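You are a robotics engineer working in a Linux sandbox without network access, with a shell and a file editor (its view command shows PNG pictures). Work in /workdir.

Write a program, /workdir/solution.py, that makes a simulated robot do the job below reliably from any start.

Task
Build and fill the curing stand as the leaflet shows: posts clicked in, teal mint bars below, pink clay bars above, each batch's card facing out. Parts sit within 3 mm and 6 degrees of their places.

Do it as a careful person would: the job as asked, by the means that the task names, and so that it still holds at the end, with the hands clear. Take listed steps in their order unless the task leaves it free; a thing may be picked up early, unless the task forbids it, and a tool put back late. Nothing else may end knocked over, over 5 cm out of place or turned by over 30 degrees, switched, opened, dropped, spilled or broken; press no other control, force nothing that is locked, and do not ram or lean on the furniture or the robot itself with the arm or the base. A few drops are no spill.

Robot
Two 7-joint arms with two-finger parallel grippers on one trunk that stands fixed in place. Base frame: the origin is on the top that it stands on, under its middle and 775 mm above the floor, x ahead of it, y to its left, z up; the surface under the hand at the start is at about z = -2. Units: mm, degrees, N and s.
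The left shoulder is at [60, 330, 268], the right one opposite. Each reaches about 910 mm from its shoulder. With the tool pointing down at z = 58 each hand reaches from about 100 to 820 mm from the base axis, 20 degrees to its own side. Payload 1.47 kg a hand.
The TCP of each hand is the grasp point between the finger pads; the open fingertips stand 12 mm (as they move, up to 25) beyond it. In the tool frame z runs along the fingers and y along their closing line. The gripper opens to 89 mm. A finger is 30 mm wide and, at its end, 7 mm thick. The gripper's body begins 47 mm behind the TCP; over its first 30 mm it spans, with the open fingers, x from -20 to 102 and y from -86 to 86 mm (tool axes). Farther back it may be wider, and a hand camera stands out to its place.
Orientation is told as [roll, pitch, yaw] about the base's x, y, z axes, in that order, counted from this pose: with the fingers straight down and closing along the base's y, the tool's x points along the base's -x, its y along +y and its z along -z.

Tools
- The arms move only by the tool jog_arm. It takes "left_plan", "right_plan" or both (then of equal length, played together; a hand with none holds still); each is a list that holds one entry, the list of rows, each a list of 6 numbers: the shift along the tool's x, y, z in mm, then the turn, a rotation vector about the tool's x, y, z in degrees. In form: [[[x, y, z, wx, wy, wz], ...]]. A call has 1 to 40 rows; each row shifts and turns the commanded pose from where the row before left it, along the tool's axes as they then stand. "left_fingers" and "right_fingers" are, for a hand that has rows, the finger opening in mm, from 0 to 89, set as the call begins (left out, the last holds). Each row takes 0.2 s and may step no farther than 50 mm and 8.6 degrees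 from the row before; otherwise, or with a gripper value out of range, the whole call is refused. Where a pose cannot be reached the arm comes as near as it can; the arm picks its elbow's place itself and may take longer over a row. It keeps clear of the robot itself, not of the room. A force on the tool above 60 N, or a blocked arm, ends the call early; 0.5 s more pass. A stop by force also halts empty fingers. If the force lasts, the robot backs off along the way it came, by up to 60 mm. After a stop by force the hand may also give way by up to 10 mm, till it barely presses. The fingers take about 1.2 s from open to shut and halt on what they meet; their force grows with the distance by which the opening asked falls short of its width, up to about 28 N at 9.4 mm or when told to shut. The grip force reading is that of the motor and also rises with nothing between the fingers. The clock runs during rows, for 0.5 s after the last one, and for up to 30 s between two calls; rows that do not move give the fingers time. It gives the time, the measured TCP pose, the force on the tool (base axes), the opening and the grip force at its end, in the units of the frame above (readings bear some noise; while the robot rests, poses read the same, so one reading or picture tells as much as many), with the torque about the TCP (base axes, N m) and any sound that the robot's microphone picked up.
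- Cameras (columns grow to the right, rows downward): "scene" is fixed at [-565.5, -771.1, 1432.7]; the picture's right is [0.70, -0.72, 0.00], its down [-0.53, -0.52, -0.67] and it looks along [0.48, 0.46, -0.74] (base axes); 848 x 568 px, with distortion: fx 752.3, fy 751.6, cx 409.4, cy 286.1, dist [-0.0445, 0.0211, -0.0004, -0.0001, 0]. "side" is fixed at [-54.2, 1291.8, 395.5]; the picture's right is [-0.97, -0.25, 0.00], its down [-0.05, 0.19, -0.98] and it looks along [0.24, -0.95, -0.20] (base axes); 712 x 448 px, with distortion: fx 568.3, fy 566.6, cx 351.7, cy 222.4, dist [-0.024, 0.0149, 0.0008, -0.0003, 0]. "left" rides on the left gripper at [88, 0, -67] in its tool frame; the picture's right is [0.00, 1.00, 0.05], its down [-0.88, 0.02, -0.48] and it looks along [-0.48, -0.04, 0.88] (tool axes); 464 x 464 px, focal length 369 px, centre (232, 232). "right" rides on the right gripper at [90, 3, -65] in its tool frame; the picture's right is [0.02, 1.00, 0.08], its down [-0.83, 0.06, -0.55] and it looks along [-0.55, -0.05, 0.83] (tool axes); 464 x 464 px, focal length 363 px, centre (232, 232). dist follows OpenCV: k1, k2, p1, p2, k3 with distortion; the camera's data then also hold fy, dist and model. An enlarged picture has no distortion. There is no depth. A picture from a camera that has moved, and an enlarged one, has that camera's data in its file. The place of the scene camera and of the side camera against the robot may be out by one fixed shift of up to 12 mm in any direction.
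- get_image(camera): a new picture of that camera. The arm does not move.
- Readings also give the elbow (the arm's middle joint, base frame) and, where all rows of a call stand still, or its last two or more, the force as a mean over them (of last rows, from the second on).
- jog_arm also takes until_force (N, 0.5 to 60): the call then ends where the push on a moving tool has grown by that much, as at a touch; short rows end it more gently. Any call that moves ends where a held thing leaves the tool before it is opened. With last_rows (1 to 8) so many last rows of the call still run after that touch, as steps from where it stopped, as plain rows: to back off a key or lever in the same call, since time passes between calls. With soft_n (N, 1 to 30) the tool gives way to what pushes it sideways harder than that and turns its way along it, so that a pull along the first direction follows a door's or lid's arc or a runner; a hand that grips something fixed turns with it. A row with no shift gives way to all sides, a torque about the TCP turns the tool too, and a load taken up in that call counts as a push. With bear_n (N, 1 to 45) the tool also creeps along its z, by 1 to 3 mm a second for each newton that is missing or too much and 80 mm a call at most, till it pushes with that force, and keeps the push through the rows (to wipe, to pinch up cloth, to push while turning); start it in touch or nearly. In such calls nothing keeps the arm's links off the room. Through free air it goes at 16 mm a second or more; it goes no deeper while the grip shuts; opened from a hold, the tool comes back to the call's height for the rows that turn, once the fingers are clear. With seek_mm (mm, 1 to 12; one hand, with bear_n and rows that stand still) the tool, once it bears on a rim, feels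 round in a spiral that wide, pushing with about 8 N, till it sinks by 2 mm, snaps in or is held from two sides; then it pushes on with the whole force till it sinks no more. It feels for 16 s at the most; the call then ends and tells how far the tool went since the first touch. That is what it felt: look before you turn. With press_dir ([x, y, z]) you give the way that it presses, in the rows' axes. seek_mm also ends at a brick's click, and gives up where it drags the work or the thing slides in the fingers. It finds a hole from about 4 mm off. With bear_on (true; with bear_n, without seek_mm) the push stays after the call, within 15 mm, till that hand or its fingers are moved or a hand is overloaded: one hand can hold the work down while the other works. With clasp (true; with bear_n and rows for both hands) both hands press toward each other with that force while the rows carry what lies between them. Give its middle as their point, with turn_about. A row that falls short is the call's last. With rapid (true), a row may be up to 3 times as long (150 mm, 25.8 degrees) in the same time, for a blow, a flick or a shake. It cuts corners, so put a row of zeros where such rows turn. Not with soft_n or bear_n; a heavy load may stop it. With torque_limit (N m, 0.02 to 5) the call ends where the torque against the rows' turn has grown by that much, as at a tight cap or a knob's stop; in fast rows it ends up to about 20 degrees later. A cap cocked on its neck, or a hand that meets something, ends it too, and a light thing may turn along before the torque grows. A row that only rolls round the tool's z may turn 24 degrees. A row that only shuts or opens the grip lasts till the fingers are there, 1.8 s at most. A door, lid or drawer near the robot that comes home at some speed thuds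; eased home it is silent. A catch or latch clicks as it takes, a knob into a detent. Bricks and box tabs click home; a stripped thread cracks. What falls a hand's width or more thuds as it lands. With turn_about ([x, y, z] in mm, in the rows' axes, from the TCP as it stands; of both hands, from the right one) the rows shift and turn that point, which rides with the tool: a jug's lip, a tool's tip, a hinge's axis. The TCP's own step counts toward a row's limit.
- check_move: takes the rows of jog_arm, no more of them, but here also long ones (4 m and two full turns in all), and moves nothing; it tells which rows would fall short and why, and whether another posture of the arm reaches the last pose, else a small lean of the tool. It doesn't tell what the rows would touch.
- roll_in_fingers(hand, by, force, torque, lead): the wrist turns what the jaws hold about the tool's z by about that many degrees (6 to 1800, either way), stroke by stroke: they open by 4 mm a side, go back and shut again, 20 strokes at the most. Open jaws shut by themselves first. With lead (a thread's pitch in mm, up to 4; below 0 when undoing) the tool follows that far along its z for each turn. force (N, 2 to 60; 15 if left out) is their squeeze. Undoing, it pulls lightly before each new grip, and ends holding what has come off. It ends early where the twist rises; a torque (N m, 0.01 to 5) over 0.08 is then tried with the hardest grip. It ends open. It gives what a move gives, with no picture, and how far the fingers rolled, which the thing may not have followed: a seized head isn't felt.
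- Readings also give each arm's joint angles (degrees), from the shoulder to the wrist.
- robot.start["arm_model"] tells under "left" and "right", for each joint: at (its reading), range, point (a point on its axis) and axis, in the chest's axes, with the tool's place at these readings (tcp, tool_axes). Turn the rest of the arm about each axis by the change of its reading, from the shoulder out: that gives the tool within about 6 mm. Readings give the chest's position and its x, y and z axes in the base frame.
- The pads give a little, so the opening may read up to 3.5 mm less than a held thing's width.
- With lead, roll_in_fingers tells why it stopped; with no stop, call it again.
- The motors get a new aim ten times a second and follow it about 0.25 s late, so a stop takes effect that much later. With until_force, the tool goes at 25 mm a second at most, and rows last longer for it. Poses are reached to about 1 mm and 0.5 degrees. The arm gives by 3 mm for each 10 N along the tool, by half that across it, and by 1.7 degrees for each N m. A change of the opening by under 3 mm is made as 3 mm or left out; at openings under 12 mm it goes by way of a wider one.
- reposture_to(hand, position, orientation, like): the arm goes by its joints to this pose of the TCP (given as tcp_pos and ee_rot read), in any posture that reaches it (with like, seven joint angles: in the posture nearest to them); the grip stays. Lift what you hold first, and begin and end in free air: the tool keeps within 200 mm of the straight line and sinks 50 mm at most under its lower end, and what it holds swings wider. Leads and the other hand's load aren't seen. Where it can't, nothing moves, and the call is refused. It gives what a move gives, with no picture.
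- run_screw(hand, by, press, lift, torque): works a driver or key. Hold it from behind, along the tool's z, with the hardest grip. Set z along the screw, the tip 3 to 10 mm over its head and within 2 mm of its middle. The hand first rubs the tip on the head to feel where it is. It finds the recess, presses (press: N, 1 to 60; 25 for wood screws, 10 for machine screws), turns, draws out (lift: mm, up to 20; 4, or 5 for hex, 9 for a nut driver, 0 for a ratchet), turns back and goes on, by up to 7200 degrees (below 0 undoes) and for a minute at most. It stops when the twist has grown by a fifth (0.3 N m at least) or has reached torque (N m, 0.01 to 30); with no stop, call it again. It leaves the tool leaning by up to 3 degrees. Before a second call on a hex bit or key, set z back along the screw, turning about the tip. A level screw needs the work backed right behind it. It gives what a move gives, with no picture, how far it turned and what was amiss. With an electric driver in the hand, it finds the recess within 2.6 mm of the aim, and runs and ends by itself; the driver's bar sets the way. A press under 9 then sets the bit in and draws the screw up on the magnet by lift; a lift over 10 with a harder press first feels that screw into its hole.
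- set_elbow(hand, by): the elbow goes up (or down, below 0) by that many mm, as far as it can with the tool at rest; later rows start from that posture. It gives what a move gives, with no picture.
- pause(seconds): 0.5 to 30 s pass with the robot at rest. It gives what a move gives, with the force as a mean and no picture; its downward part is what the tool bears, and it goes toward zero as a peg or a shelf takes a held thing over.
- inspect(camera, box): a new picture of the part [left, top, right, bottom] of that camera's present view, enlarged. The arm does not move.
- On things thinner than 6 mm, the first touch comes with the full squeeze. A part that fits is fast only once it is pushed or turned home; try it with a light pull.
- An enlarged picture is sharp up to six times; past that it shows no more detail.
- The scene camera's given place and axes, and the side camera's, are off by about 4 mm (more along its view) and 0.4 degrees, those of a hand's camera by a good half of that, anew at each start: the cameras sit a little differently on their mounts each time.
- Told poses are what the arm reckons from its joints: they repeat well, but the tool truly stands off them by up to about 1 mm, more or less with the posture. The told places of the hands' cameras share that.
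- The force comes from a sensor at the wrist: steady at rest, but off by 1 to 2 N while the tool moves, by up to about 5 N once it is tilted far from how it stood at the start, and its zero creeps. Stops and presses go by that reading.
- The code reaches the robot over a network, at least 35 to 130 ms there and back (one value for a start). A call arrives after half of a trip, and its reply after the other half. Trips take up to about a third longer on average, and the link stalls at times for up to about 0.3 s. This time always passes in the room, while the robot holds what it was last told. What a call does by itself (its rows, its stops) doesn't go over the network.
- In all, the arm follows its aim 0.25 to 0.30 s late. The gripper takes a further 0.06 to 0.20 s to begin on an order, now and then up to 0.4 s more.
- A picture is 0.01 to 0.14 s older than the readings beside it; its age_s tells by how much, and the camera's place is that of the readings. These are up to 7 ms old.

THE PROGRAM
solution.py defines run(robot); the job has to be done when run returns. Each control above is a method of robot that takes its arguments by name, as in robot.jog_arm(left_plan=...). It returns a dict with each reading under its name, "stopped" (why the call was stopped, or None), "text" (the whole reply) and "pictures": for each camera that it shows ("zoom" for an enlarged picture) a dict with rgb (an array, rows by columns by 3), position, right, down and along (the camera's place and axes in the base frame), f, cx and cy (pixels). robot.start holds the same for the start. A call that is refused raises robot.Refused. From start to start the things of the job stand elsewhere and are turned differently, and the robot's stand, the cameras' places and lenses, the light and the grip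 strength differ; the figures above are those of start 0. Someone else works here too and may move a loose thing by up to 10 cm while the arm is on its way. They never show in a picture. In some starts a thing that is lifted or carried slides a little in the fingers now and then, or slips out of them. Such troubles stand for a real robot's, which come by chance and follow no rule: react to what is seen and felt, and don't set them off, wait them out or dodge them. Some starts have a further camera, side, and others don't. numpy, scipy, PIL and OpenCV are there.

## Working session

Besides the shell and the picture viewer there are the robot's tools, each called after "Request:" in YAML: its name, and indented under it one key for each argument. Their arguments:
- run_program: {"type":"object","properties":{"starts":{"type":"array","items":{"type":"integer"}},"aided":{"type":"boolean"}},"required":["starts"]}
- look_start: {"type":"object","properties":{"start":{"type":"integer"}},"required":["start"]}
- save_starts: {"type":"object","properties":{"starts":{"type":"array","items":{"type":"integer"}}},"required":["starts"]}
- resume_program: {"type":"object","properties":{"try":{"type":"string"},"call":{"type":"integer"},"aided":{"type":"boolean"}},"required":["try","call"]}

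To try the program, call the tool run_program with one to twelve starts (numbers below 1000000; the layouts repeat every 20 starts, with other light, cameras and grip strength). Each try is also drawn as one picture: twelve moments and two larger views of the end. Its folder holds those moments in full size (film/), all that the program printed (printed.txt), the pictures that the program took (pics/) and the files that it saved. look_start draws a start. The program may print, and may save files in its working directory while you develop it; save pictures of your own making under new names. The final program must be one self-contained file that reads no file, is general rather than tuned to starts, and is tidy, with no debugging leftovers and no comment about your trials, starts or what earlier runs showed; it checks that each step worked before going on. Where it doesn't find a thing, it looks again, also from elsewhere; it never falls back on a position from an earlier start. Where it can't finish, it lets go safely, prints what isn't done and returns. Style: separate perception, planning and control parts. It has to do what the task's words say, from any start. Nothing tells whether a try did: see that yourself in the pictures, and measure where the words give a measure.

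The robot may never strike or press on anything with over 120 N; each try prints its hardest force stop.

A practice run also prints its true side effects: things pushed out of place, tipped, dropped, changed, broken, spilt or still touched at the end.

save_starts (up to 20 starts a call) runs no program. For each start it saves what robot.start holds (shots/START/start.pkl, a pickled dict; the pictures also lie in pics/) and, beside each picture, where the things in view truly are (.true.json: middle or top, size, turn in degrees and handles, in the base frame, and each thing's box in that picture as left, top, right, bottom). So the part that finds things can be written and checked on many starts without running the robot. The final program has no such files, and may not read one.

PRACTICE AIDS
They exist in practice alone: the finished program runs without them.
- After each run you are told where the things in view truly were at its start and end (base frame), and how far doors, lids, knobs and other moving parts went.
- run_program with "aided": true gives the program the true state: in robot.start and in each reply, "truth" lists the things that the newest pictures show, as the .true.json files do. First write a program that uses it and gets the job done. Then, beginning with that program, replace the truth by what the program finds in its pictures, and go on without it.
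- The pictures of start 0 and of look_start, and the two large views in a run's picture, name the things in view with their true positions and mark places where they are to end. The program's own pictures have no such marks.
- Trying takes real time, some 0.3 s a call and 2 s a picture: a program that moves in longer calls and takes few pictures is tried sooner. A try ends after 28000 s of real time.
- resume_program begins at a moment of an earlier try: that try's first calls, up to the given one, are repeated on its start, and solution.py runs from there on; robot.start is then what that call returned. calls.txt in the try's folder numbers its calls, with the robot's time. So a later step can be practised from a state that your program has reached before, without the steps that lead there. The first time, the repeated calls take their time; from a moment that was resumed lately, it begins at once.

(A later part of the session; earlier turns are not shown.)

```bash
cd /workdir && cat dev/sum.py && python3 dev/sum.py 020
```

```text
import sys,re,glob
for d in sorted((x for a in sys.argv[1:] for x in glob.glob('/workdir/runs/%s*'%a)),key=lambda x:(x.split('_')[0],int(x.split('start')[1]))):
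    print('==',d.split('/')[-1]); take=''; last=[]
    for l in open(d+'/printed.txt'):
        l=re.sub(r' +',' ',l.rstrip()).replace('-0.','0.') if False else re.sub(r' +',' ',l.rstrip())
        if not l.strip(): continue
        show=True
        if l.startswith('TAKE'): take=l; show=False
        elif l.startswith(' fit'):
            m=re.match(r' fit\d+ (\w+) ([a-z ]+) (\d+) (-?[\d.]+) \[(.*?)\](?: err \[(.*?)\] tilt (\d+))?',l); r=float(m[4]); st=[abs(float(x)) for x in m[5].split()]
            e=max([abs(float(x)) for x in m[6].split()]) if m[6] else 0
            show=m[1]!='update' and (r<.55 or max(st[:5])>5 or e>2.2 or (m[1]=='leave' and m[7] and 177>int(m[7])>3))
        elif l.startswith(' close'): show='LOW' in l
        elif l.startswith(' seek'): show=False
        elif l.startswith(' press'): show='True' not in l or int(l.split()[5])>7
        elif l.startswith(' rack'): show=max(abs(float(x)) for x in l[l.index('[')+1:l.index(']')].split())>1.8
        elif l.startswith(' touch'): show='take' in l
        elif l.startswith(' seat'): show='False' in l or abs(float(l[l.index('[')+1:].split()[2]))>3
        elif l.startswith(' !!'): show="['heard: snap']" not in l and 'it sank' not in l
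        elif l.startswith(' searched'): show='missing {}' not in l
        elif l.startswith((' saved','SCENE','Looking again')): show=False
        if show:
            if take and not l.startswith(('END','The st')): print(take[:take.index(' t ')]); take=''
            print(l[:200])
== 020_start7
TAKE clay bar right [ 509. -517. 25.] w70 slant 0 cost 0.7 call 359
 !! jog_arm 368 stopped in row 6 (right hand): the held thing left the tool; the commanded pose is now the measured one []
 TROUBLE 369 the clay bar slipped out of the fingers
TAKE clay bar left [305. 277. 25.] w25 slant 10 cost 2.1 call 420
 fit67 put clay bar 1 0.83 [-0. 0.9 -5.1 0.6 -0.1 0. ] err [-0.1 -0.4 0.6] tilt 1
TAKE clay bar left [500. 61. 150.] w70 slant 0 cost 0.6 call 438
 close clay bar 0.56 needed 0.59 LOW
 rack [ 0.1 -2.5 -0.1 -0. -0. -0.2] 0.51
TAKE clay bar left [ 302. -269. 25.] w70 slant 0 cost 1.4 call 457
 rack [ 0. -2. -0. 0. 0. 0.1] 0.63
TAKE clay bar left [717. 371. 24.] w70 slant 10 cost 4.5 call 494
 fit81 put clay bar 1 0.83 [-1. 0.1 -7.4 -0.1 1.1 -0.1] err [-0.7 -0.6 0. ] tilt 3
TAKE clay card right [ 519. -391. 1.] w2 slant 0 cost 4.2 call 518
 !! jog_arm 530 stopped in row 6 (right hand): the held thing left the tool; the commanded pose is now the measured one []
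 TROUBLE 531 the clay card slipped out of the fingers
The stand is built and filled.
TAKE clay card right [ 517. -391. 0.] w2 slant 5 cost 4.0 call 547
TILTS [('upper shelf', 0), ('mint soap bar', 0), ('mint card', 1), ('clay soap bar', 0), ('clay card', 0), ('shelf post', 0)]
END t 1021.6 real 1017 cpu 51
== 020_start14
TAKE mint bar right [ 471. -360. 24.] w69 slant 0 cost 0.5 call 184
 close mint bar 0.67 needed 0.82 LOW
TAKE clay bar left [249. 469. 24.] w25 slant 10 cost 2.7 call 398
 press 3 Fz 2 side 3 False
TAKE clay card left [ 407. -227. 3.] w2 slant 1 cost 4.1 call 490
 fit85 leave clay card 1 0.78 [ 0. -0.9 -0.3 -10.7 -0.2 0.1] err [ 1.2 -0.3 -0.8] tilt 7
 TROUBLE 519 there is no way to take the clay card
 searched 4 [358.4 142.7 37.5] False missing {'clay card': 1}
 searched 4 [358.4 142.7 37.5] True missing {'clay card': 1}
 searched 10 None False missing {'clay card': 1}
 searched 10 None True missing {'clay card': 1}
 TROUBLE 564 a clay card is nowhere to be seen
 searched 4 [358.4 142.7 37.5] False missing {'clay card': 1}
 searched 4 [358.4 142.7 37.5] True missing {'clay card': 1}
 searched 10 None False missing {'clay card': 1}
 searched 10 None True missing {'clay card': 1}
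 TROUBLE 615 a clay card is nowhere to be seen
 searched 4 [358.4 142.7 37.5] False missing {'clay card': 1}
 searched 4 [358.4 142.7 37.5] True missing {'clay card': 1}
 searched 10 None False missing {'clay card': 1}
 searched 10 None True missing {'clay card': 1}
 TROUBLE 665 a clay card is nowhere to be seen
 searched 4 [358.4 142.7 37.5] False missing {'clay card': 1}
 searched 4 [358.4 142.7 37.5] True missing {'clay card': 1}
 searched 10 None False missing {'clay card': 1}
 searched 10 None True missing {'clay card': 1}
 TROUBLE 711 a clay card is nowhere to be seen
 searched 4 [358.4 142.7 37.5] False missing {'clay card': 1}
 searched 4 [358.4 142.7 37.5] True missing {'clay card': 1}
 searched 10 None False missing {'clay card': 1}
 searched 10 None True missing {'clay card': 1}
 TROUBLE 761 a clay card is nowhere to be seen
 searched 4 [358.4 142.7 37.5] False missing {'clay card': 1}
 searched 4 [358.4 142.7 37.5] True missing {'clay card': 1}
 searched 10 None False missing {'clay card': 1}
 searched 10 None True missing {'clay card': 1}
 TROUBLE 807 a clay card is nowhere to be seen
 searched 4 [358.4 142.7 37.5] False missing {'clay card': 1}
 searched 4 [358.4 142.7 37.5] True missing {'clay card': 1}
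 searched 10 None False missing {'clay card': 1}
 searched 10 None True missing {'clay card': 1}
 TROUBLE 853 a clay card is nowhere to be seen
 searched 4 [358.4 142.7 37.5] False missing {'clay card': 1}
 searched 4 [358.4 142.7 37.5] True missing {'clay card': 1}
 searched 10 None False missing {'clay card': 1}
 searched 10 None True missing {'clay card': 1}
 TROUBLE 903 a clay card is nowhere to be seen
 searched 4 [358.4 142.7 37.5] False missing {'clay card': 1}
 searched 4 [358.4 142.7 37.5] True missing {'clay card': 1}
 searched 10 None False missing {'clay card': 1}
 searched 10 None True missing {'clay card': 1}
 TROUBLE 953 a clay card is nowhere to be seen
 searched 4 [358.4 142.7 37.5] False missing {'clay card': 1}
 searched 4 [358.4 142.7 37.5] True missing {'clay card': 1}
 searched 10 None False missing {'clay card': 1}
 searched 10 None True missing {'clay card': 1}
 TROUBLE 1000 a clay card is nowhere to be seen
Not done: 1 x clay card.
TILTS [('upper shelf', 0), ('mint soap bar', 0), ('mint card', 0), ('clay soap bar', 0), ('clay card', 7), ('shelf post', 0)]
END t 1583.6 real 1398 cpu 104
== 020_start15
TAKE clay bar left [ 251. -319. 25.] w69 slant 0 cost 4.0 call 427
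 close clay bar 0.71 needed 0.78 LOW
TAKE clay card right [ 447. -413. 1.] w2 slant 3 cost 3.7 call 484
 OFF seat_card 506 [-0.1 -0.1 -3.8 0.4 -0.1 -0.1] [ 43.5 6.6 0.1 118.3 -3.5 52.2 141.5] [-0.1 0.5 4.1]
The stand is built and filled.
TILTS [('upper shelf', 0), ('mint soap bar', 0), ('mint card', 2), ('clay soap bar', 0), ('clay card', 1), ('shelf post', 0)]
END t 881.0 real 914 cpu 58
== 020_start16
TAKE mint bar right [147. 194. 23.] w72 slant 10 cost 2.8 call 156
 fit17 put mint bar 1 0.80 [-2.1 -0.2 -8.3 -0.3 0.4 -0.1] err [-0.9 1.2 2. ] tilt 2
TAKE post left [289. 210. 103.] w17 slant 10 cost 2.6 call 277
 fit40 leave post 1 0.51 [ 0.3 -0.8 0.3 -0.2 -0.2 -37.6]
The stand is built and filled.
TAKE clay card right [ 786. -361. -0.] w2 slant 10 cost 5.9 call 464
TILTS [('upper shelf', 0), ('mint soap bar', 0), ('mint card', 0), ('clay soap bar', 0), ('clay card', 0), ('shelf post', 0)]
END t 860.0 real 899 cpu 57
== 020_start17
TAKE mint card left [527. 515. -2.] w2 slant 5 cost 4.1 call 194
 fit22 approach mint card 2 0.79 [ 0.5 1.4 -1. 5.4 0. -0.6]
TAKE post left [563. 353. 109.] w16 slant 0 cost 0.3 call 218
 fit26 approach post 1 0.89 [ 1.1 5.3 0.3 0. 0.1 -2.2]
TAKE post left [568. 427. 109.] w16 slant 0 cost 0.5 call 245
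 fit29 approach post 1 0.72 [-1.9 -6.1 -0.8 -0. -0.1 -1.6]
TAKE upper shelf right [211. 137. -8.] w24 slant 0 cost 2.4 call 350
 close upper shelf 0.71 needed 0.73 LOW
TAKE clay bar right [ 404. -221. 24.] w69 slant 0 cost 0.6 call 372
 press 4 Fz 6 side 3 False
The stand is built and filled.
TAKE clay card right [ 455. -308. -3.] w2 slant 4 cost 4.7 call 483
TILTS [('upper shelf', 0), ('mint soap bar', 0), ('mint card', 1), ('clay soap bar', 0), ('clay card', 0), ('shelf post', 0)]
END t 904.5 real 924 cpu 51
== 020_start18
 searched 19 None False missing {'mint bar': 1}
 searched 19 None True missing {'mint bar': 1}
TAKE mint bar left [165. -98. 25.] w70 slant 0 cost 0.9 call 144
 !! jog_arm 154 stopped in row 7 (left hand): the held thing left the tool; the commanded pose is now the measured one []
 TROUBLE 155 the mint bar slipped out of the fingers
TAKE mint bar left [260. 345. 26.] w25 slant 10 cost 5.9 call 189
 fit31 put mint bar 1 0.92 [ 0. -0.6 -6.5 -1.8 -0.1 -0.1] err [-2. -1.2 1.1] tilt 1
TAKE mint bar right [146. 265. 25.] w70 slant 30 cost 12.1 call 227
 close mint bar 0.62 needed 0.68 LOW
TAKE mint bar right [202. -95. 11.] w70 slant 20 cost 13.6 call 247
 close mint bar 0.11 needed 0.64 LOW
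 fit43 approach mint bar 1 0.09 [ -0.4 0.4 -32.3 6. 0. -0. ] err [67. -3.2 0.5] tilt 90
 TROUBLE 255 the mint bar is not where it was
TAKE post right [ 591. -358. 104.] w16 slant 0 cost 0.7 call 406
 fit68 leave post 1 0.53 [ -0.5 -0. 1.4 -0.1 0.2 -24.9]
TAKE upper shelf right [ 302. -120. -3.] w24 slant 0 cost 1.6 call 446
 close upper shelf 0.69 needed 0.74 LOW
 press 8 Fz 9 side 6 False
TAKE clay bar left [600. 327. 26.] w70 slant 0 cost 1.9 call 507
 fit97 put clay bar 1 0.69 [ 0.5 0.1 -5.7 0.2 -0.9 0.1] err [-0. 0.8 0.8] tilt 0
TAKE clay bar right [373. 77. 26.] w25 slant 0 cost 4.4 call 553
 press 3 Fz 4 side 2 False
TAKE clay bar right [ 752. -277. 26.] w25 slant 0 cost 5.2 call 574
 press 3 Fz 5 side 2 False
The stand is built and filled.
TAKE clay card right [ 550. -477. 3.] w2 slant 0 cost 3.4 call 594
TILTS [('upper shelf', 0), ('mint soap bar', 0), ('mint card', 1), ('clay soap bar', 0), ('clay card', 0), ('shelf post', 0)]
END t 1104.2 real 1126 cpu 105
== 020_start19
 searched 19 None False missing {'clay card': 1}
 searched 19 None True missing {'clay card': 1}
TAKE mint bar right [169. 19. 22.] w69 slant 0 cost 0.1 call 144
 !! reposture_to 153 stopped (right hand): the held thing left the tool; the commanded pose is now the measured one ['heard: thud']
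 OFF carry_out 154 [-2.8 -4.1 -0.2 -0.1 0.1 -0.6] [ 49.6 -11.6 2.1 136.4 0.7 55.1 28.7] [ 0.1 -0.2 -0.3]
 TROUBLE 154 the mint bar slipped out of the fingers
TAKE mint bar right [ 410. -161. 23.] w69 slant 0 cost 0.1 call 186
 fit37 put mint bar 1 0.46 [-0.2 0. -0.4 -0.1 -1.2 -0.1] err [-0. 0.3 16.4] tilt 0
TAKE mint bar right [ 656. -701. 22.] w69 slant 0 cost 1.4 call 246
 fit48 put mint bar 1 0.80 [ 0.7 0.1 -5.7 -0.2 -0.5 -0.2] err [0. 0. 1.] tilt 1
TAKE upper shelf right [ 338. -219. -8.] w24 slant 0 cost 2.6 call 425
 fit81 approach upper shelf 1 0.50 [ 2.9 12. 3.2 0.4 1.8 0.4] err [ 0.2 -55.4 2.8] tilt 0
 TROUBLE 432 the upper shelf is not where it was
TAKE upper shelf right [ 350. -167. -7.] w24 slant 10 cost 4.6 call 448
 close upper shelf 0.64 needed 0.72 LOW
 press 4 Fz -1 side 3 False
TAKE clay bar right [ 370. -623. 22.] w69 slant 0 cost 0.1 call 490
 !! jog_arm 497 stopped in row 8 (right hand): the held thing left the tool; the commanded pose is now the measured one []
 TROUBLE 498 the clay bar slipped out of the fingers
TAKE clay bar left [341. 250. 24.] w25 slant 0 cost 1.7 call 525
 fit106 put clay bar 1 0.83 [-0.2 -1.9 -2.2 -2. 0.2 0. ] err [-2.3 -0.4 5.1] tilt 0
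 seat False [ -0.5 0.2 -12.1 0.1 -0.1 -0.1] F [ 1.1 -1.2 0.8]
 fit107 put clay bar 1 0.83 [ 0. 0.8 -1.4 -0.6 0.1 0.1] err [-1.7 -0.1 3.2] tilt 2
 press 4 Fz 8 side 4 False
 seat False [ 0.6 -0.1 -4.9 0.1 0.2 -0.1] F [-1.2 -2.6 -1.3]
 fit108 put clay bar 1 0.86 [ 0.1 0.5 -0.8 -1.3 0.3 0.1] err [-1. -0.3 2.8] tilt 2
 press 4 Fz 8 side 6 False
 seat False [ 0.5 0.4 -4. 0. 0.5 -0.2] F [-0.8 -2.3 -1. ]
 fit109 put clay bar 1 0.84 [ 0. -0.3 -1.9 -2.6 0.5 0.1] err [-1.5 0.4 3.1] tilt 3
 seat False [-1.5 -0.3 -8.7 0.1 0.1 0. ] F [ 0.7 -1.3 0.6]
 fit114 put clay bar 1 0.81 [-0.1 0.1 0.3 -1.3 -0. -0. ] err [0.7 0.1 2.7] tilt 3
 press 3 Fz 11 side 3 False
 seat False [-0.6 -0.1 -4. 0.1 0.2 -0.1] F [ 2.3 -1.8 1.1]
 press 3 Fz 11 side 2 False
 seat False [-1.4 -0.9 -3.7 -0.1 0. -0.1] F [ 1.1 -1.9 1.2]
 press 3 Fz 11 side 2 False
 seat False [-0.6 -1.1 -4.4 0. 0.2 -0.1] F [ 1.2 -1.6 0.8]
 fit117 put clay bar 1 0.80 [ 0. 0. -0.1 0.1 0. 0. ] err [0.9 0.4 2.7] tilt 5
 press 3 Fz 10 side 2 False
 seat False [-0.9 0.4 -4.2 0. 0.1 -0. ] F [ 1.8 -1.7 0.9]
TAKE clay card right [ 553. -608. -3.] w2 slant 2 cost 4.0 call 705
 seat False [ 2. -4.7 -14.2 -3.5 -5.7 -0. ] F [ 0. -0.2 -0.1]
 seat False [ 1.8 -4.6 -14.4 -3.3 -5.9 -0. ] F [ 0.2 -0.1 -0.3]
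 seat False [ 2.2 -4.8 -14.8 -3.6 -5.8 0.1] F [ 0. -0.2 -0.1]
The stand is built and filled.
TILTS [('upper shelf', 0), ('mint soap bar', 0), ('mint card', 0), ('clay soap bar', 0), ('clay card', 3), ('shelf post', 0)]
END t 1318.6 real 1382 cpu 69
```

```bash
cd /workdir && cat dev/tail_log.py && grep -n "" runs/020_start19/printed.txt | sed -n '/call 525/,/END/p' | cut -c1-170 | sed 's/  */ /g' | head -150
```

```text
import pickle, time, traceback, types, zlib, base64, sys as _sys
np.set_printoptions(precision=1, suppress=True, linewidth=200)
_run = run
_S = {'n': 0, 'truth': [], 'calls': 0, 'log': [], 't': 0}
_m = types.ModuleType('sol'); _m.__dict__.update(globals()); _sys.modules['sol'] = _m
for _c in list(globals().values()):
    if isinstance(_c, type) and _c.__module__ == __name__: _c.__module__ = 'sol'
View.__getstate__ = lambda v: {k: x for k, x in v.__dict__.items() if k not in ('clear', 'smooth', 'colours')}
RESUME = None
def _overlay(v, things, screens=()):
    im = v.rgb.copy()
    for t in things:
        m = Matches(v, t, 1.5, screens)
        for q, a in zip(m.pixels, m.agreement()): cv2.circle(im, tuple((q*8).round().astype(int)), 8, (255,255,0) if a > .5 else (255,0,255), -1, cv2.LINE_AA, 3)
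    return im
def run(robot):
    g = globals(); t0 = time.time()
    state = pickle.loads(zlib.decompress(base64.b64decode(RESUME))) if RESUME else None
    if state:
        for k, v in state['start'].items(): robot.start.setdefault(k, v)
        _S['calls'] = state['call']
    for n in ('get_image', 'inspect', 'jog_arm', 'reposture_to', 'pause', 'check_move', 'set_elbow'):
        def w(f, n=n):
            def h(**k):
                try: r = f(**k)
                except robot.Refused as e:
                    _S['log'].append((_S['calls'], n, k, str(e)))
                    print('   REFUSED', n, _S['calls'], str(e)[:200]); raise
                _S['calls'] += 1
                _S['log'].append((_S['calls'], n, k, {a: b for a, b in r.items() if a != 'pictures'}))
                if 'truth' in r and n in ('get_image', 'inspect'): _S['truth'] = r['truth']
                if 'time' in r: _S['t'] = r['time']
                hd = [l for l in r['text'].split('\n') if l.startswith('heard')]
                if hd or (r.get('stopped') and 'as much as was asked' not in r['stopped']): print('   !!', n, _S['calls'], '' if 'as much as' in str(r.get('stopped')) else r.get('stopped'), hd)
                if 'seek_mm' in k: print('   seek', [l for l in r['text'].split('\n') if not l.startswith(('left', 'right', 'time', 'chest'))])
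                return r
            return h
        setattr(robot, n, w(getattr(robot, n)))
    bf = g['best_fit']
    def best_fit(thing, views, screens, *a):
        r, f = bf(thing, views, screens, *a); who = _sys._getframe(1).f_code.co_name
        if who not in ('search', '<listcomp>', '<genexpr>'):
            who2 = _sys._getframe(2).f_code.co_name; e = ''
            tt = [x for x in _S['truth'] if thing.name.replace(' bar', ' soap') in x['name'] and 'centre' in x]
            if tt and len(views) == 1 and thing.name != 'post':
                c = apply(f.pose, np.array({'upper shelf': [0,-8,10.5], 'post': [0,0,-40.5]}.get(f.name, [0,0,21*('card' in f.name)]))*f.shape.scale)
                x = min(tt, key=lambda x: np.linalg.norm(c-x['centre'])); e = 'err %s tilt %s' % (c-x['centre'], x['tilt'])
            _S['n'] += 1
            print('   fit%d' % _S['n'], who2, thing.name, len(views), '%.2f' % r, step_between(thing.pose, f.pose), e)
            if len(views) == 1 and who2 != 'update':
                cv2.imwrite('f%03d.jpg' % _S['n'], _overlay(views[0], [f], screens)[:, :, ::-1])
                pickle.dump((views, thing, screens, a), open('f%03d.pkl' % _S['n'], 'wb'))
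        return r, f
    g['best_fit'] = best_fit
    sty = g['staying']
    def staying(thing, views, screens):
        r = sty(thing, views, screens); f = _sys._getframe(1)
        if f.f_code.co_name == 'is_between_fingers': print('   close', thing.name, '%.2f' % r, 'needed %.2f' % f.f_locals['needed'], 'LOW' * int(r <= f.f_locals['needed']))
        return r
    g['staying'] = staying
    prs = g['press']
    def press(arm, force, done):
        n = len(_S['log']); prs(arm, force, done)
        F = np.array([r[arm.hand + '_force'] for _, _, _, r in _S['log'][n:]])
        print('   press', len(F), 'Fz %.0f side %.0f' % (F[:, 2].max(), np.linalg.norm(F[:, :2], axis=1).max()), done())
    g['press'] = press
    ft = g['fit']
    def fit(thing, views, spread, *a, **k):
        f = ft(thing, views, spread, *a, **k)
        if spread is ARM_ERROR: print('   rack', step_between(thing.pose, f.pose), '%.2f' % support(f, views, a[-1]))
        return f
    g['fit'] = fit
    def wrapm(cls, n, before=None, after=None):
        f = getattr(cls, n)
        def h(self, *a, **k):
            if before: before(self, *a, **k)
            r = f(self, *a, **k)
            if after: after(self, r, *a, **k)
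            return r
        setattr(cls, n, h)
    wrapm(Transfer, 'take', lambda s, *a, **k: print('TAKE', s.thing.name, s.arm.hand, s.thing.position.round(), 'w%.0f slant %.0f cost %.1f' % (s.width, slant(s.picking.reach.tool), s.picking.cost), 'call', _S['calls'], 't', _S['t'], 'real %.0f' % (time.time()-t0)))
    def snap(job, *a, **k):
        pickle.dump(dict(scene=job.scene, busy=job.busy_hand, call=_S['calls'], mounts=[a.mount.correction for a in job.rig.arms], joints=[a.joints for a in job.rig.arms],
                         start={k: v for k, v in robot.start.items() if k in ('arm_model', 'chest position')}), open('state%04d.pkl' % _S['calls'], 'wb'))
    wrapm(Job, 'step', snap)
    def sl(s, r, pose, *a, **k):
        if 'until_force' in k and r['stopped']: print('   touch', _sys._getframe(2).f_code.co_name, 'rest', (origin(s.pose)-origin(pose)), 'F', s.force, 'w', s.opening)
        elif not s.is_at(pose, 2.5) and 'bear_n' not in k and _sys._getframe(2).f_code.co_name != 'press': print('   OFF', _sys._getframe(2).f_code.co_name, _S['calls'], step_between(pose, s.pose), s.joints, s.force)
    wrapm(Arm, 'slide', None, sl)
    def rt(s, r, start, goal, shape, *a):
        if r is None or len(r) > 3:
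            _S['n'] += 1; print('   ROUTE r%03d' % _S['n'], r and len(r), start, goal); pickle.dump((s, start, goal, shape), open('r%03d.pkl' % _S['n'], 'wb'))
    wrapm(Space, 'route', None, rt)
    wrapm(Trouble, '__init__', lambda s, *a: print('   TROUBLE', _S['calls'], *a))
    for k, f in list(SEATING.items()):
        def h(arm, thing, held, tool, depth, *a, f=f):
            r = f(arm, thing, held, tool, depth, *a); print('   seat', r, step_between(tool, arm.pose), 'F', arm.force); return r
        SEATING[k] = h
    def fb(s, views, around=None, tumbled=False):
        if not tumbled and _S.get('sv'):
            _S['n'] += 1; print('  saved s%03d' % _S['n']); pickle.dump((s, views, around), open('s%03d.pkl' % _S['n'], 'wb'))
        elif not tumbled: pickle.dump((s, views, around), open('survey.pkl', 'wb'))
        _S['sv'] = 1
    wrapm(Scene, 'find_missing', fb, lambda s, r, views, around=None, tumbled=False: print('  searched', len(views), around, tumbled, 'missing', s.missing()))
    wrapm(Lookout, 'get_to_know', None, lambda s, sc: print('SCENE', sc.scale.round(3).tolist(), sc.base.position, [step_between(np.eye(4), a.mount.correction) for a in s.rig.arms], len(sc.clutter), 'real %.0f' % (time.time()-t0)))
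    if state:
        def known(s):
            for arm, c in zip(s.rig.arms, state['mounts']): arm.mount.correction = c
            _S['sv'] = 1; s.pilot.adopt(state['scene']); return state['scene']
        Lookout.get_to_know = known
    try: g.get('experiment', _run)(robot)
    except Exception: traceback.print_exc(file=_sys.stdout)
    if _S['truth']:
        tt = {}
        for _, n, _, r in _S['log'][-40:]:
            for x in (r.get('truth') or [] if not isinstance(r, str) else []): tt[x['name']] = x
        for x in robot.get_image(camera='scene').get('truth') or []: tt[x['name']] = x
        print('TILTS', [(k, x['tilt']) for k, x in tt.items()])
    pickle.dump(_S['log'], open('log.pkl', 'wb'))
    print('END t', _S['t'], 'real %.0f' % (time.time()-t0), 'cpu %.0f' % time.process_time())
    print(' ' * 3000)
217:TAKE clay bar left [341. 250. 24.] w25 slant 0 cost 1.7 call 525 t 843.9 real 824
218: fit105 approach clay bar 1 0.90 [ 0. -0.3 -0.6 -0. 0. -0.4] err [-0.4 1.1 0.3] tilt 0
219: close clay bar 0.82 needed 0.78 
220: fit106 put clay bar 1 0.83 [-0.2 -1.9 -2.2 -2. 0.2 0. ] err [-2.3 -0.4 5.1] tilt 0
221: rack [-0.1 0.4 0.1 0. -0. -0. ] 0.77
222: touch touch_down rest [ 0.5 0.2 17.1] F [ 1.1 -1.2 0.8] w 24.4
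223: seat False [ -0.5 0.2 -12.1 0.1 -0.1 -0.1] F [ 1.1 -1.2 0.8]
224: fit107 put clay bar 1 0.83 [ 0. 0.8 -1.4 -0.6 0.1 0.1] err [-1.7 -0.1 3.2] tilt 2
225: rack [-0.3 0.4 0.1 0. -0. -0. ] 0.77
226: touch touch_down rest [-1.2 0.5 12. ] F [-0.3 -1.7 -1.4] w 24.4
227: press 4 Fz 8 side 4 False
228: seat False [ 0.6 -0.1 -4.9 0.1 0.2 -0.1] F [-1.2 -2.6 -1.3]
229: fit108 put clay bar 1 0.86 [ 0.1 0.5 -0.8 -1.3 0.3 0.1] err [-1. -0.3 2.8] tilt 2
230: rack [-0.2 1. 0.1 0. -0. -0.1] 0.77
231: touch touch_down rest [-1.2 -0.1 11. ] F [-0.5 -1.9 -0.2] w 24.4
232: press 4 Fz 8 side 6 False
233: seat False [ 0.5 0.4 -4. 0. 0.5 -0.2] F [-0.8 -2.3 -1. ]
234: fit109 put clay bar 1 0.84 [ 0. -0.3 -1.9 -2.6 0.5 0.1] err [-1.5 0.4 3.1] tilt 3
235: rack [-0.1 0.8 0.1 0. -0. -0.1] 0.77
236: touch touch_down rest [ 0.4 -0.1 13.8] F [ 0.7 -1.3 0.6] w 24.4
237: seat False [-1.5 -0.3 -8.7 0.1 0.1 0. ] F [ 0.7 -1.3 0.6]
238: fit110 put clay bar 1 0.90 [-0. 0.9 -1.3 1. 0. -0. ] err [ 0.1 -0.8 1.5] tilt 6
239: touch touch_down rest [0.6 0. 9.8] F [ 1.4 -0.9 0.1] w 24.4
240: fit111 put clay bar 1 0.92 [ 0.1 0.3 -0.4 0.5 -0.1 0. ] err [-0.4 -0.1 1.3] tilt 5
241: touch touch_down rest [ 0.7 -0.8 9.2] F [ 1.6 -1.7 0.2] w 24.4
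242: fit112 put clay bar 1 0.89 [-0. -0.2 0.3 0.2 -0. -0. ] err [0.2 0.1 2. ] tilt 4
243: touch touch_down rest [ 0.3 0.6 11.4] F [ 1.3 -1.3 0.4] w 24.4
244: fit113 put clay bar 1 0.92 [ 0.1 -1.3 -4.2 -3.1 -0.1 -0.1] err [-0.3 0.8 2. ] tilt 1
245: touch touch_down rest [0.2 0.4 9. ] F [ 1.1 -1.1 0.3] w 24.4
246: fit114 put clay bar 1 0.81 [-0.1 0.1 0.3 -1.3 -0. -0. ] err [0.7 0.1 2.7] tilt 3
247: touch touch_down rest [0.4 0.1 9.3] F [ 1.1 -1.5 0.5] w 24.4
248: press 3 Fz 11 side 3 False
249: seat False [-0.6 -0.1 -4. 0.1 0.2 -0.1] F [ 2.3 -1.8 1.1]
250: fit115 put clay bar 1 0.81 [-0. -0.1 0.1 0.1 -0.1 -0. ] err [1.2 0.4 2.2] tilt 5
251: touch touch_down rest [0. 0.5 9. ] F [ 1.6 -2.1 0.8] w 24.4
252: press 3 Fz 11 side 2 False
253: seat False [-1.4 -0.9 -3.7 -0.1 0. -0.1] F [ 1.1 -1.9 1.2]
254: fit116 put clay bar 1 0.80 [-0. -0.1 0.2 -0.5 -0. 0. ] err [ 0.4 -0.1 1.8] tilt 4
255: touch touch_down rest [-0.1 0.3 9.5] F [ 1.1 -1.5 0.6] w 24.4
256: press 3 Fz 11 side 2 False
257: seat False [-0.6 -1.1 -4.4 0. 0.2 -0.1] F [ 1.2 -1.6 0.8]
258: fit117 put clay bar 1 0.80 [ 0. 0. -0.1 0.1 0. 0. ] err [0.9 0.4 2.7] tilt 5
259: touch touch_down rest [0.3 0.1 9.1] F [ 1.4 -1.2 0.7] w 24.4
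260: press 3 Fz 10 side 2 False
261: seat False [-0.9 0.4 -4.2 0. 0.1 -0. ] F [ 1.8 -1.7 0.9]
262: touch put_down_here rest [ 0.7 -0.6 71. ] F [ 2. -1.6 0.1] w 24.4
263: fit118 leave clay bar 1 0.88 [ 1.2 0.4 -2. -0. 0. -0.1] err [0.9 0.1 2.1] tilt 0
264:TAKE clay bar left [342. 249. 25.] w25 slant 0 cost 1.0 call 632 t 1010.5 real 1000
265: fit119 approach clay bar 1 0.90 [ 0.1 0.7 -1. 0. 0. -0. ] err [0.2 0.2 1.1] tilt 0
266: close clay bar 0.81 needed 0.78 
267: fit120 put clay bar 1 0.87 [-0. 0.3 -1.4 -0.9 0.4 0. ] err [-0.3 -0.3 0.3] tilt 0
268: rack [-0. 0.9 0.1 0. -0. -0. ] 0.79
269: touch touch_down rest [ 0.1 -0.1 6.1] F [ 1.5 -1.2 0.3] w 24.8
270: seat True [-0.1 -0.2 -1.1 0. 0. 0.2] F [ 1.5 -1.2 0.3]
271: fit121 leave clay bar 1 0.83 [-0.6 0.7 -0.1 0. 0. -0.3] err [-1.1 0.7 -0.6] tilt 0
272:TAKE clay bar left [ 200. -153. 23.] w69 slant 0 cost 1.3 call 648 t 1036.9 real 1025
273: fit122 approach clay bar 1 0.91 [-0.3 -0.2 0.6 -0. -0.1 -0.4] err [-0.4 -0. 0.2] tilt 0
274: close clay bar 0.80 needed 0.79 
275: fit123 put clay bar 1 0.82 [-0.5 0. -0.5 -0.3 1.1 0.2] err [-0.6 0.3 0.9] tilt 1
276: rack [-0.3 0.7 0. -0. -0. 0. ] 0.67
277: touch touch_down rest [-0.3 -0.8 5.5] F [ 1.3 -1.3 0.5] w 69.2
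278: seat True [ 0.1 -0.2 -0.5 -0.1 0.1 -0.2] F [ 1.3 -1.3 0.5]
279: fit124 leave clay bar 1 0.81 [ 1.2 -1.1 0.2 -0.1 -0.1 -0.2] err [-0.1 0.2 -0.3] tilt 0
280:TAKE clay bar left [431. 15. 22.] w69 slant 10 cost 3.9 call 666 t 1066.8 real 1053
281: fit125 approach clay bar 1 0.95 [ 0.1 0.8 0.4 0.1 0. -0. ] err [-0. 0.5 -0.4] tilt 0
282: close clay bar 0.94 needed 0.83 
283: fit126 put clay bar 1 0.69 [-0.7 -0.1 -0.1 0.1 -1.8 -0. ] err [ 0.4 -0.1 -0.4] tilt 0
284: rack [-0.3 0.5 0.1 -0. -0. 0.1] 0.66
285: touch touch_down rest [-0.4 -0.6 5.5] F [ 1.1 -1.2 0.1] w 69.2
286: seat True [-0.5 0.1 -0.4 -0.3 0.1 -0.1] F [ 1.1 -1.2 0.1]
287: fit127 leave clay bar 1 0.69 [ 0.3 -0.2 -0.2 0. 0. 0.6] err [-0.2 1. -0.7] tilt 0
288:TAKE clay bar right [204. 253. 23.] w69 slant 10 cost 4.6 call 685 t 1101.6 real 1087
289: fit128 approach clay bar 1 0.93 [-0.8 -0.3 -0. -0. 0. -0.1] err [-0.3 -0.1 -0.2] tilt 0
290: close clay bar 0.87 needed 0.81 
291: fit129 put clay bar 1 0.82 [ 0.6 -0.1 0.1 -0.1 1.7 -0. ] err [-0.4 -0.3 0.2] tilt 1
292: rack [ 0.2 0.6 0. 0. 0. -0.1] 0.66
293: touch touch_down rest [-0. 0.1 6.2] F [ 0.1 0.1 -0.1] w 69.2
294: seat True [ 0.3 -0. -1.2 -0.2 -0.1 0.1] F [ 0.1 0.1 -0.1]
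295: fit130 leave clay bar 1 0.75 [ 0. -0.2 -0.3 -0.1 0.1 -0.1] err [-0.1 0.2 -0.9] tilt 0
296:TAKE clay card right [ 553. -608. -3.] w2 slant 2 cost 4.0 call 705 t 1140.6 real 1119
297: fit131 approach clay card 2 0.92 [0.3 0.4 0. 2. 0. 0. ] 
298: close clay card 0.87 needed 0.80 
299: fit132 put clay card 1 0.77 [0.2 0.2 0.5 0.2 0. 0.4] err [ 0.1 -0.1 0.7] tilt 0
300: rack [ 0.3 0.8 0. 0. 0. -0.1] 0.75
301: touch seat_card rest [-0.3 -0.6 2.8] F [ 0.2 -0.1 -0.4] w 2.0
302: touch seat_card rest [-0. -0.3 4.7] F [-0.1 -0.3 0. ] w 2.0
303: touch seat_card rest [ 0.2 -0.1 4.8] F [ 0. -0.1 -0.2] w 2.0
304: touch seat_card rest [-0.5 -0.1 4.9] F [ 0.1 -0.2 -0.1] w 2.0
305: touch seat_card rest [ 0.1 -0.3 4.8] F [ 0. -0.2 -0.1] w 2.0
306: seat False [ 2. -4.7 -14.2 -3.5 -5.7 -0. ] F [ 0. -0.2 -0.1]
307: fit133 put clay card 1 0.79 [-0.1 0.1 0.3 -0. -0.1 0.1] err [ 0.4 -0. 0.2] tilt 0
308: rack [ 0. 1. 0. 0. 0. -0.] 0.77
309: touch seat_card rest [-0.4 -0.3 3.2] F [ 0.4 0. -0.6] w 2.0
310: touch seat_card rest [-0.1 -1. 4.8] F [ 0.1 -0.1 -0.3] w 2.0
311: touch seat_card rest [ 0.1 -0.6 3. ] F [ 0.5 -0.2 -0.7] w 2.0
312: touch seat_card rest [-0.4 -0.7 5. ] F [ 0.2 0. -0.6] w 2.0
313: touch seat_card rest [-0.3 -1.4 4.9] F [ 0.2 -0.1 -0.3] w 2.0
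314: seat False [ 1.8 -4.6 -14.4 -3.3 -5.9 -0. ] F [ 0.2 -0.1 -0.3]
315: fit134 put clay card 1 0.79 [-0.1 0. 0.3 -0. -0. 0.1] err [-0.5 0.4 0.5] tilt 0
316: rack [ 0. 0.9 0. 0. 0. -0. ] 0.74
317: touch seat_card rest [-0.1 -1.1 3.3] F [ 0.2 0.1 -0.3] w 2.0
318: touch seat_card rest [ 0.3 -0.7 5.1] F [ 0. -0.1 -0.3] w 2.0
319: touch seat_card rest [ 0.2 -1. 5.2] F [ 0. 0.1 -0.2] w 2.0
320: touch seat_card rest [ 0.3 -1.9 5.1] F [ 0. -0.2 -0.2] w 2.0
321: touch seat_card rest [0.1 0.5 5.3] F [ 0. -0.2 -0.1] w 2.0
322: seat False [ 2.2 -4.8 -14.8 -3.6 -5.8 0.1] F [ 0. -0.2 -0.1]
323: fit135 put clay card 1 0.79 [-0.1 0. 0.2 0. -0.1 0.1] err [-0.2 0.5 1. ] tilt 0
324: rack [0.2 0.9 0. 0. 0. 0.1] 0.75
325: touch seat_card rest [-0.2 0.3 5.6] F [0.7 0.8 0.2] w 2.0
326: seat True [-0.1 -1.2 -2. -0.3 0.1 -0.2] F [ 0.8 1.7 -0.6]
327: fit136 leave clay card 1 0.87 [ 0.6 -0.5 0.5 2.2 -0. -0.2] err [-0.4 -0. 0.2] tilt 3
328: fit137 update upper shelf 4 0.66 [ 0.1 -0. 0.5 -0. 0. 0.1] 
329: fit138 update clay bar 4 0.77 [-0.6 0. -0.1 -0. 0. 0.4] 
330: fit139 update clay bar 4 0.84 [ 0.1 -0. 0.1 -0.1 -0.1 0.1] 
331: fit140 update clay bar 4 0.86 [ 0.5 -0.5 0.5 0.1 0. -0.2] 
332: fit141 update clay bar 4 0.81 [-0.6 1.3 0. -0.1 0. 0.3] 
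333: fit142 update clay bar 4 0.74 [-0.6 1. -0.1 0. -0. 0. ] 
334: fit143 update clay bar 4 0.84 [-0. 0.9 0.1 -0.1 -0. -0.1] 
335: fit144 update clay card 4 0.89 [-0.7 0. 0.3 -0. 0.6 0.3] 
336: saved s145
337: searched 4 [ 499.1 -198.8 32.4] False missing {}
338: searched 4 [ 499.1 -198.8 32.4] True missing {}
339:The stand is built and filled.
340:TILTS [('upper shelf', 0), ('mint soap bar', 0), ('mint card', 0), ('clay soap bar', 0), ('clay card', 3), ('shelf post', 0)]
341:END t 1318.6 real 1382 cpu 69
```

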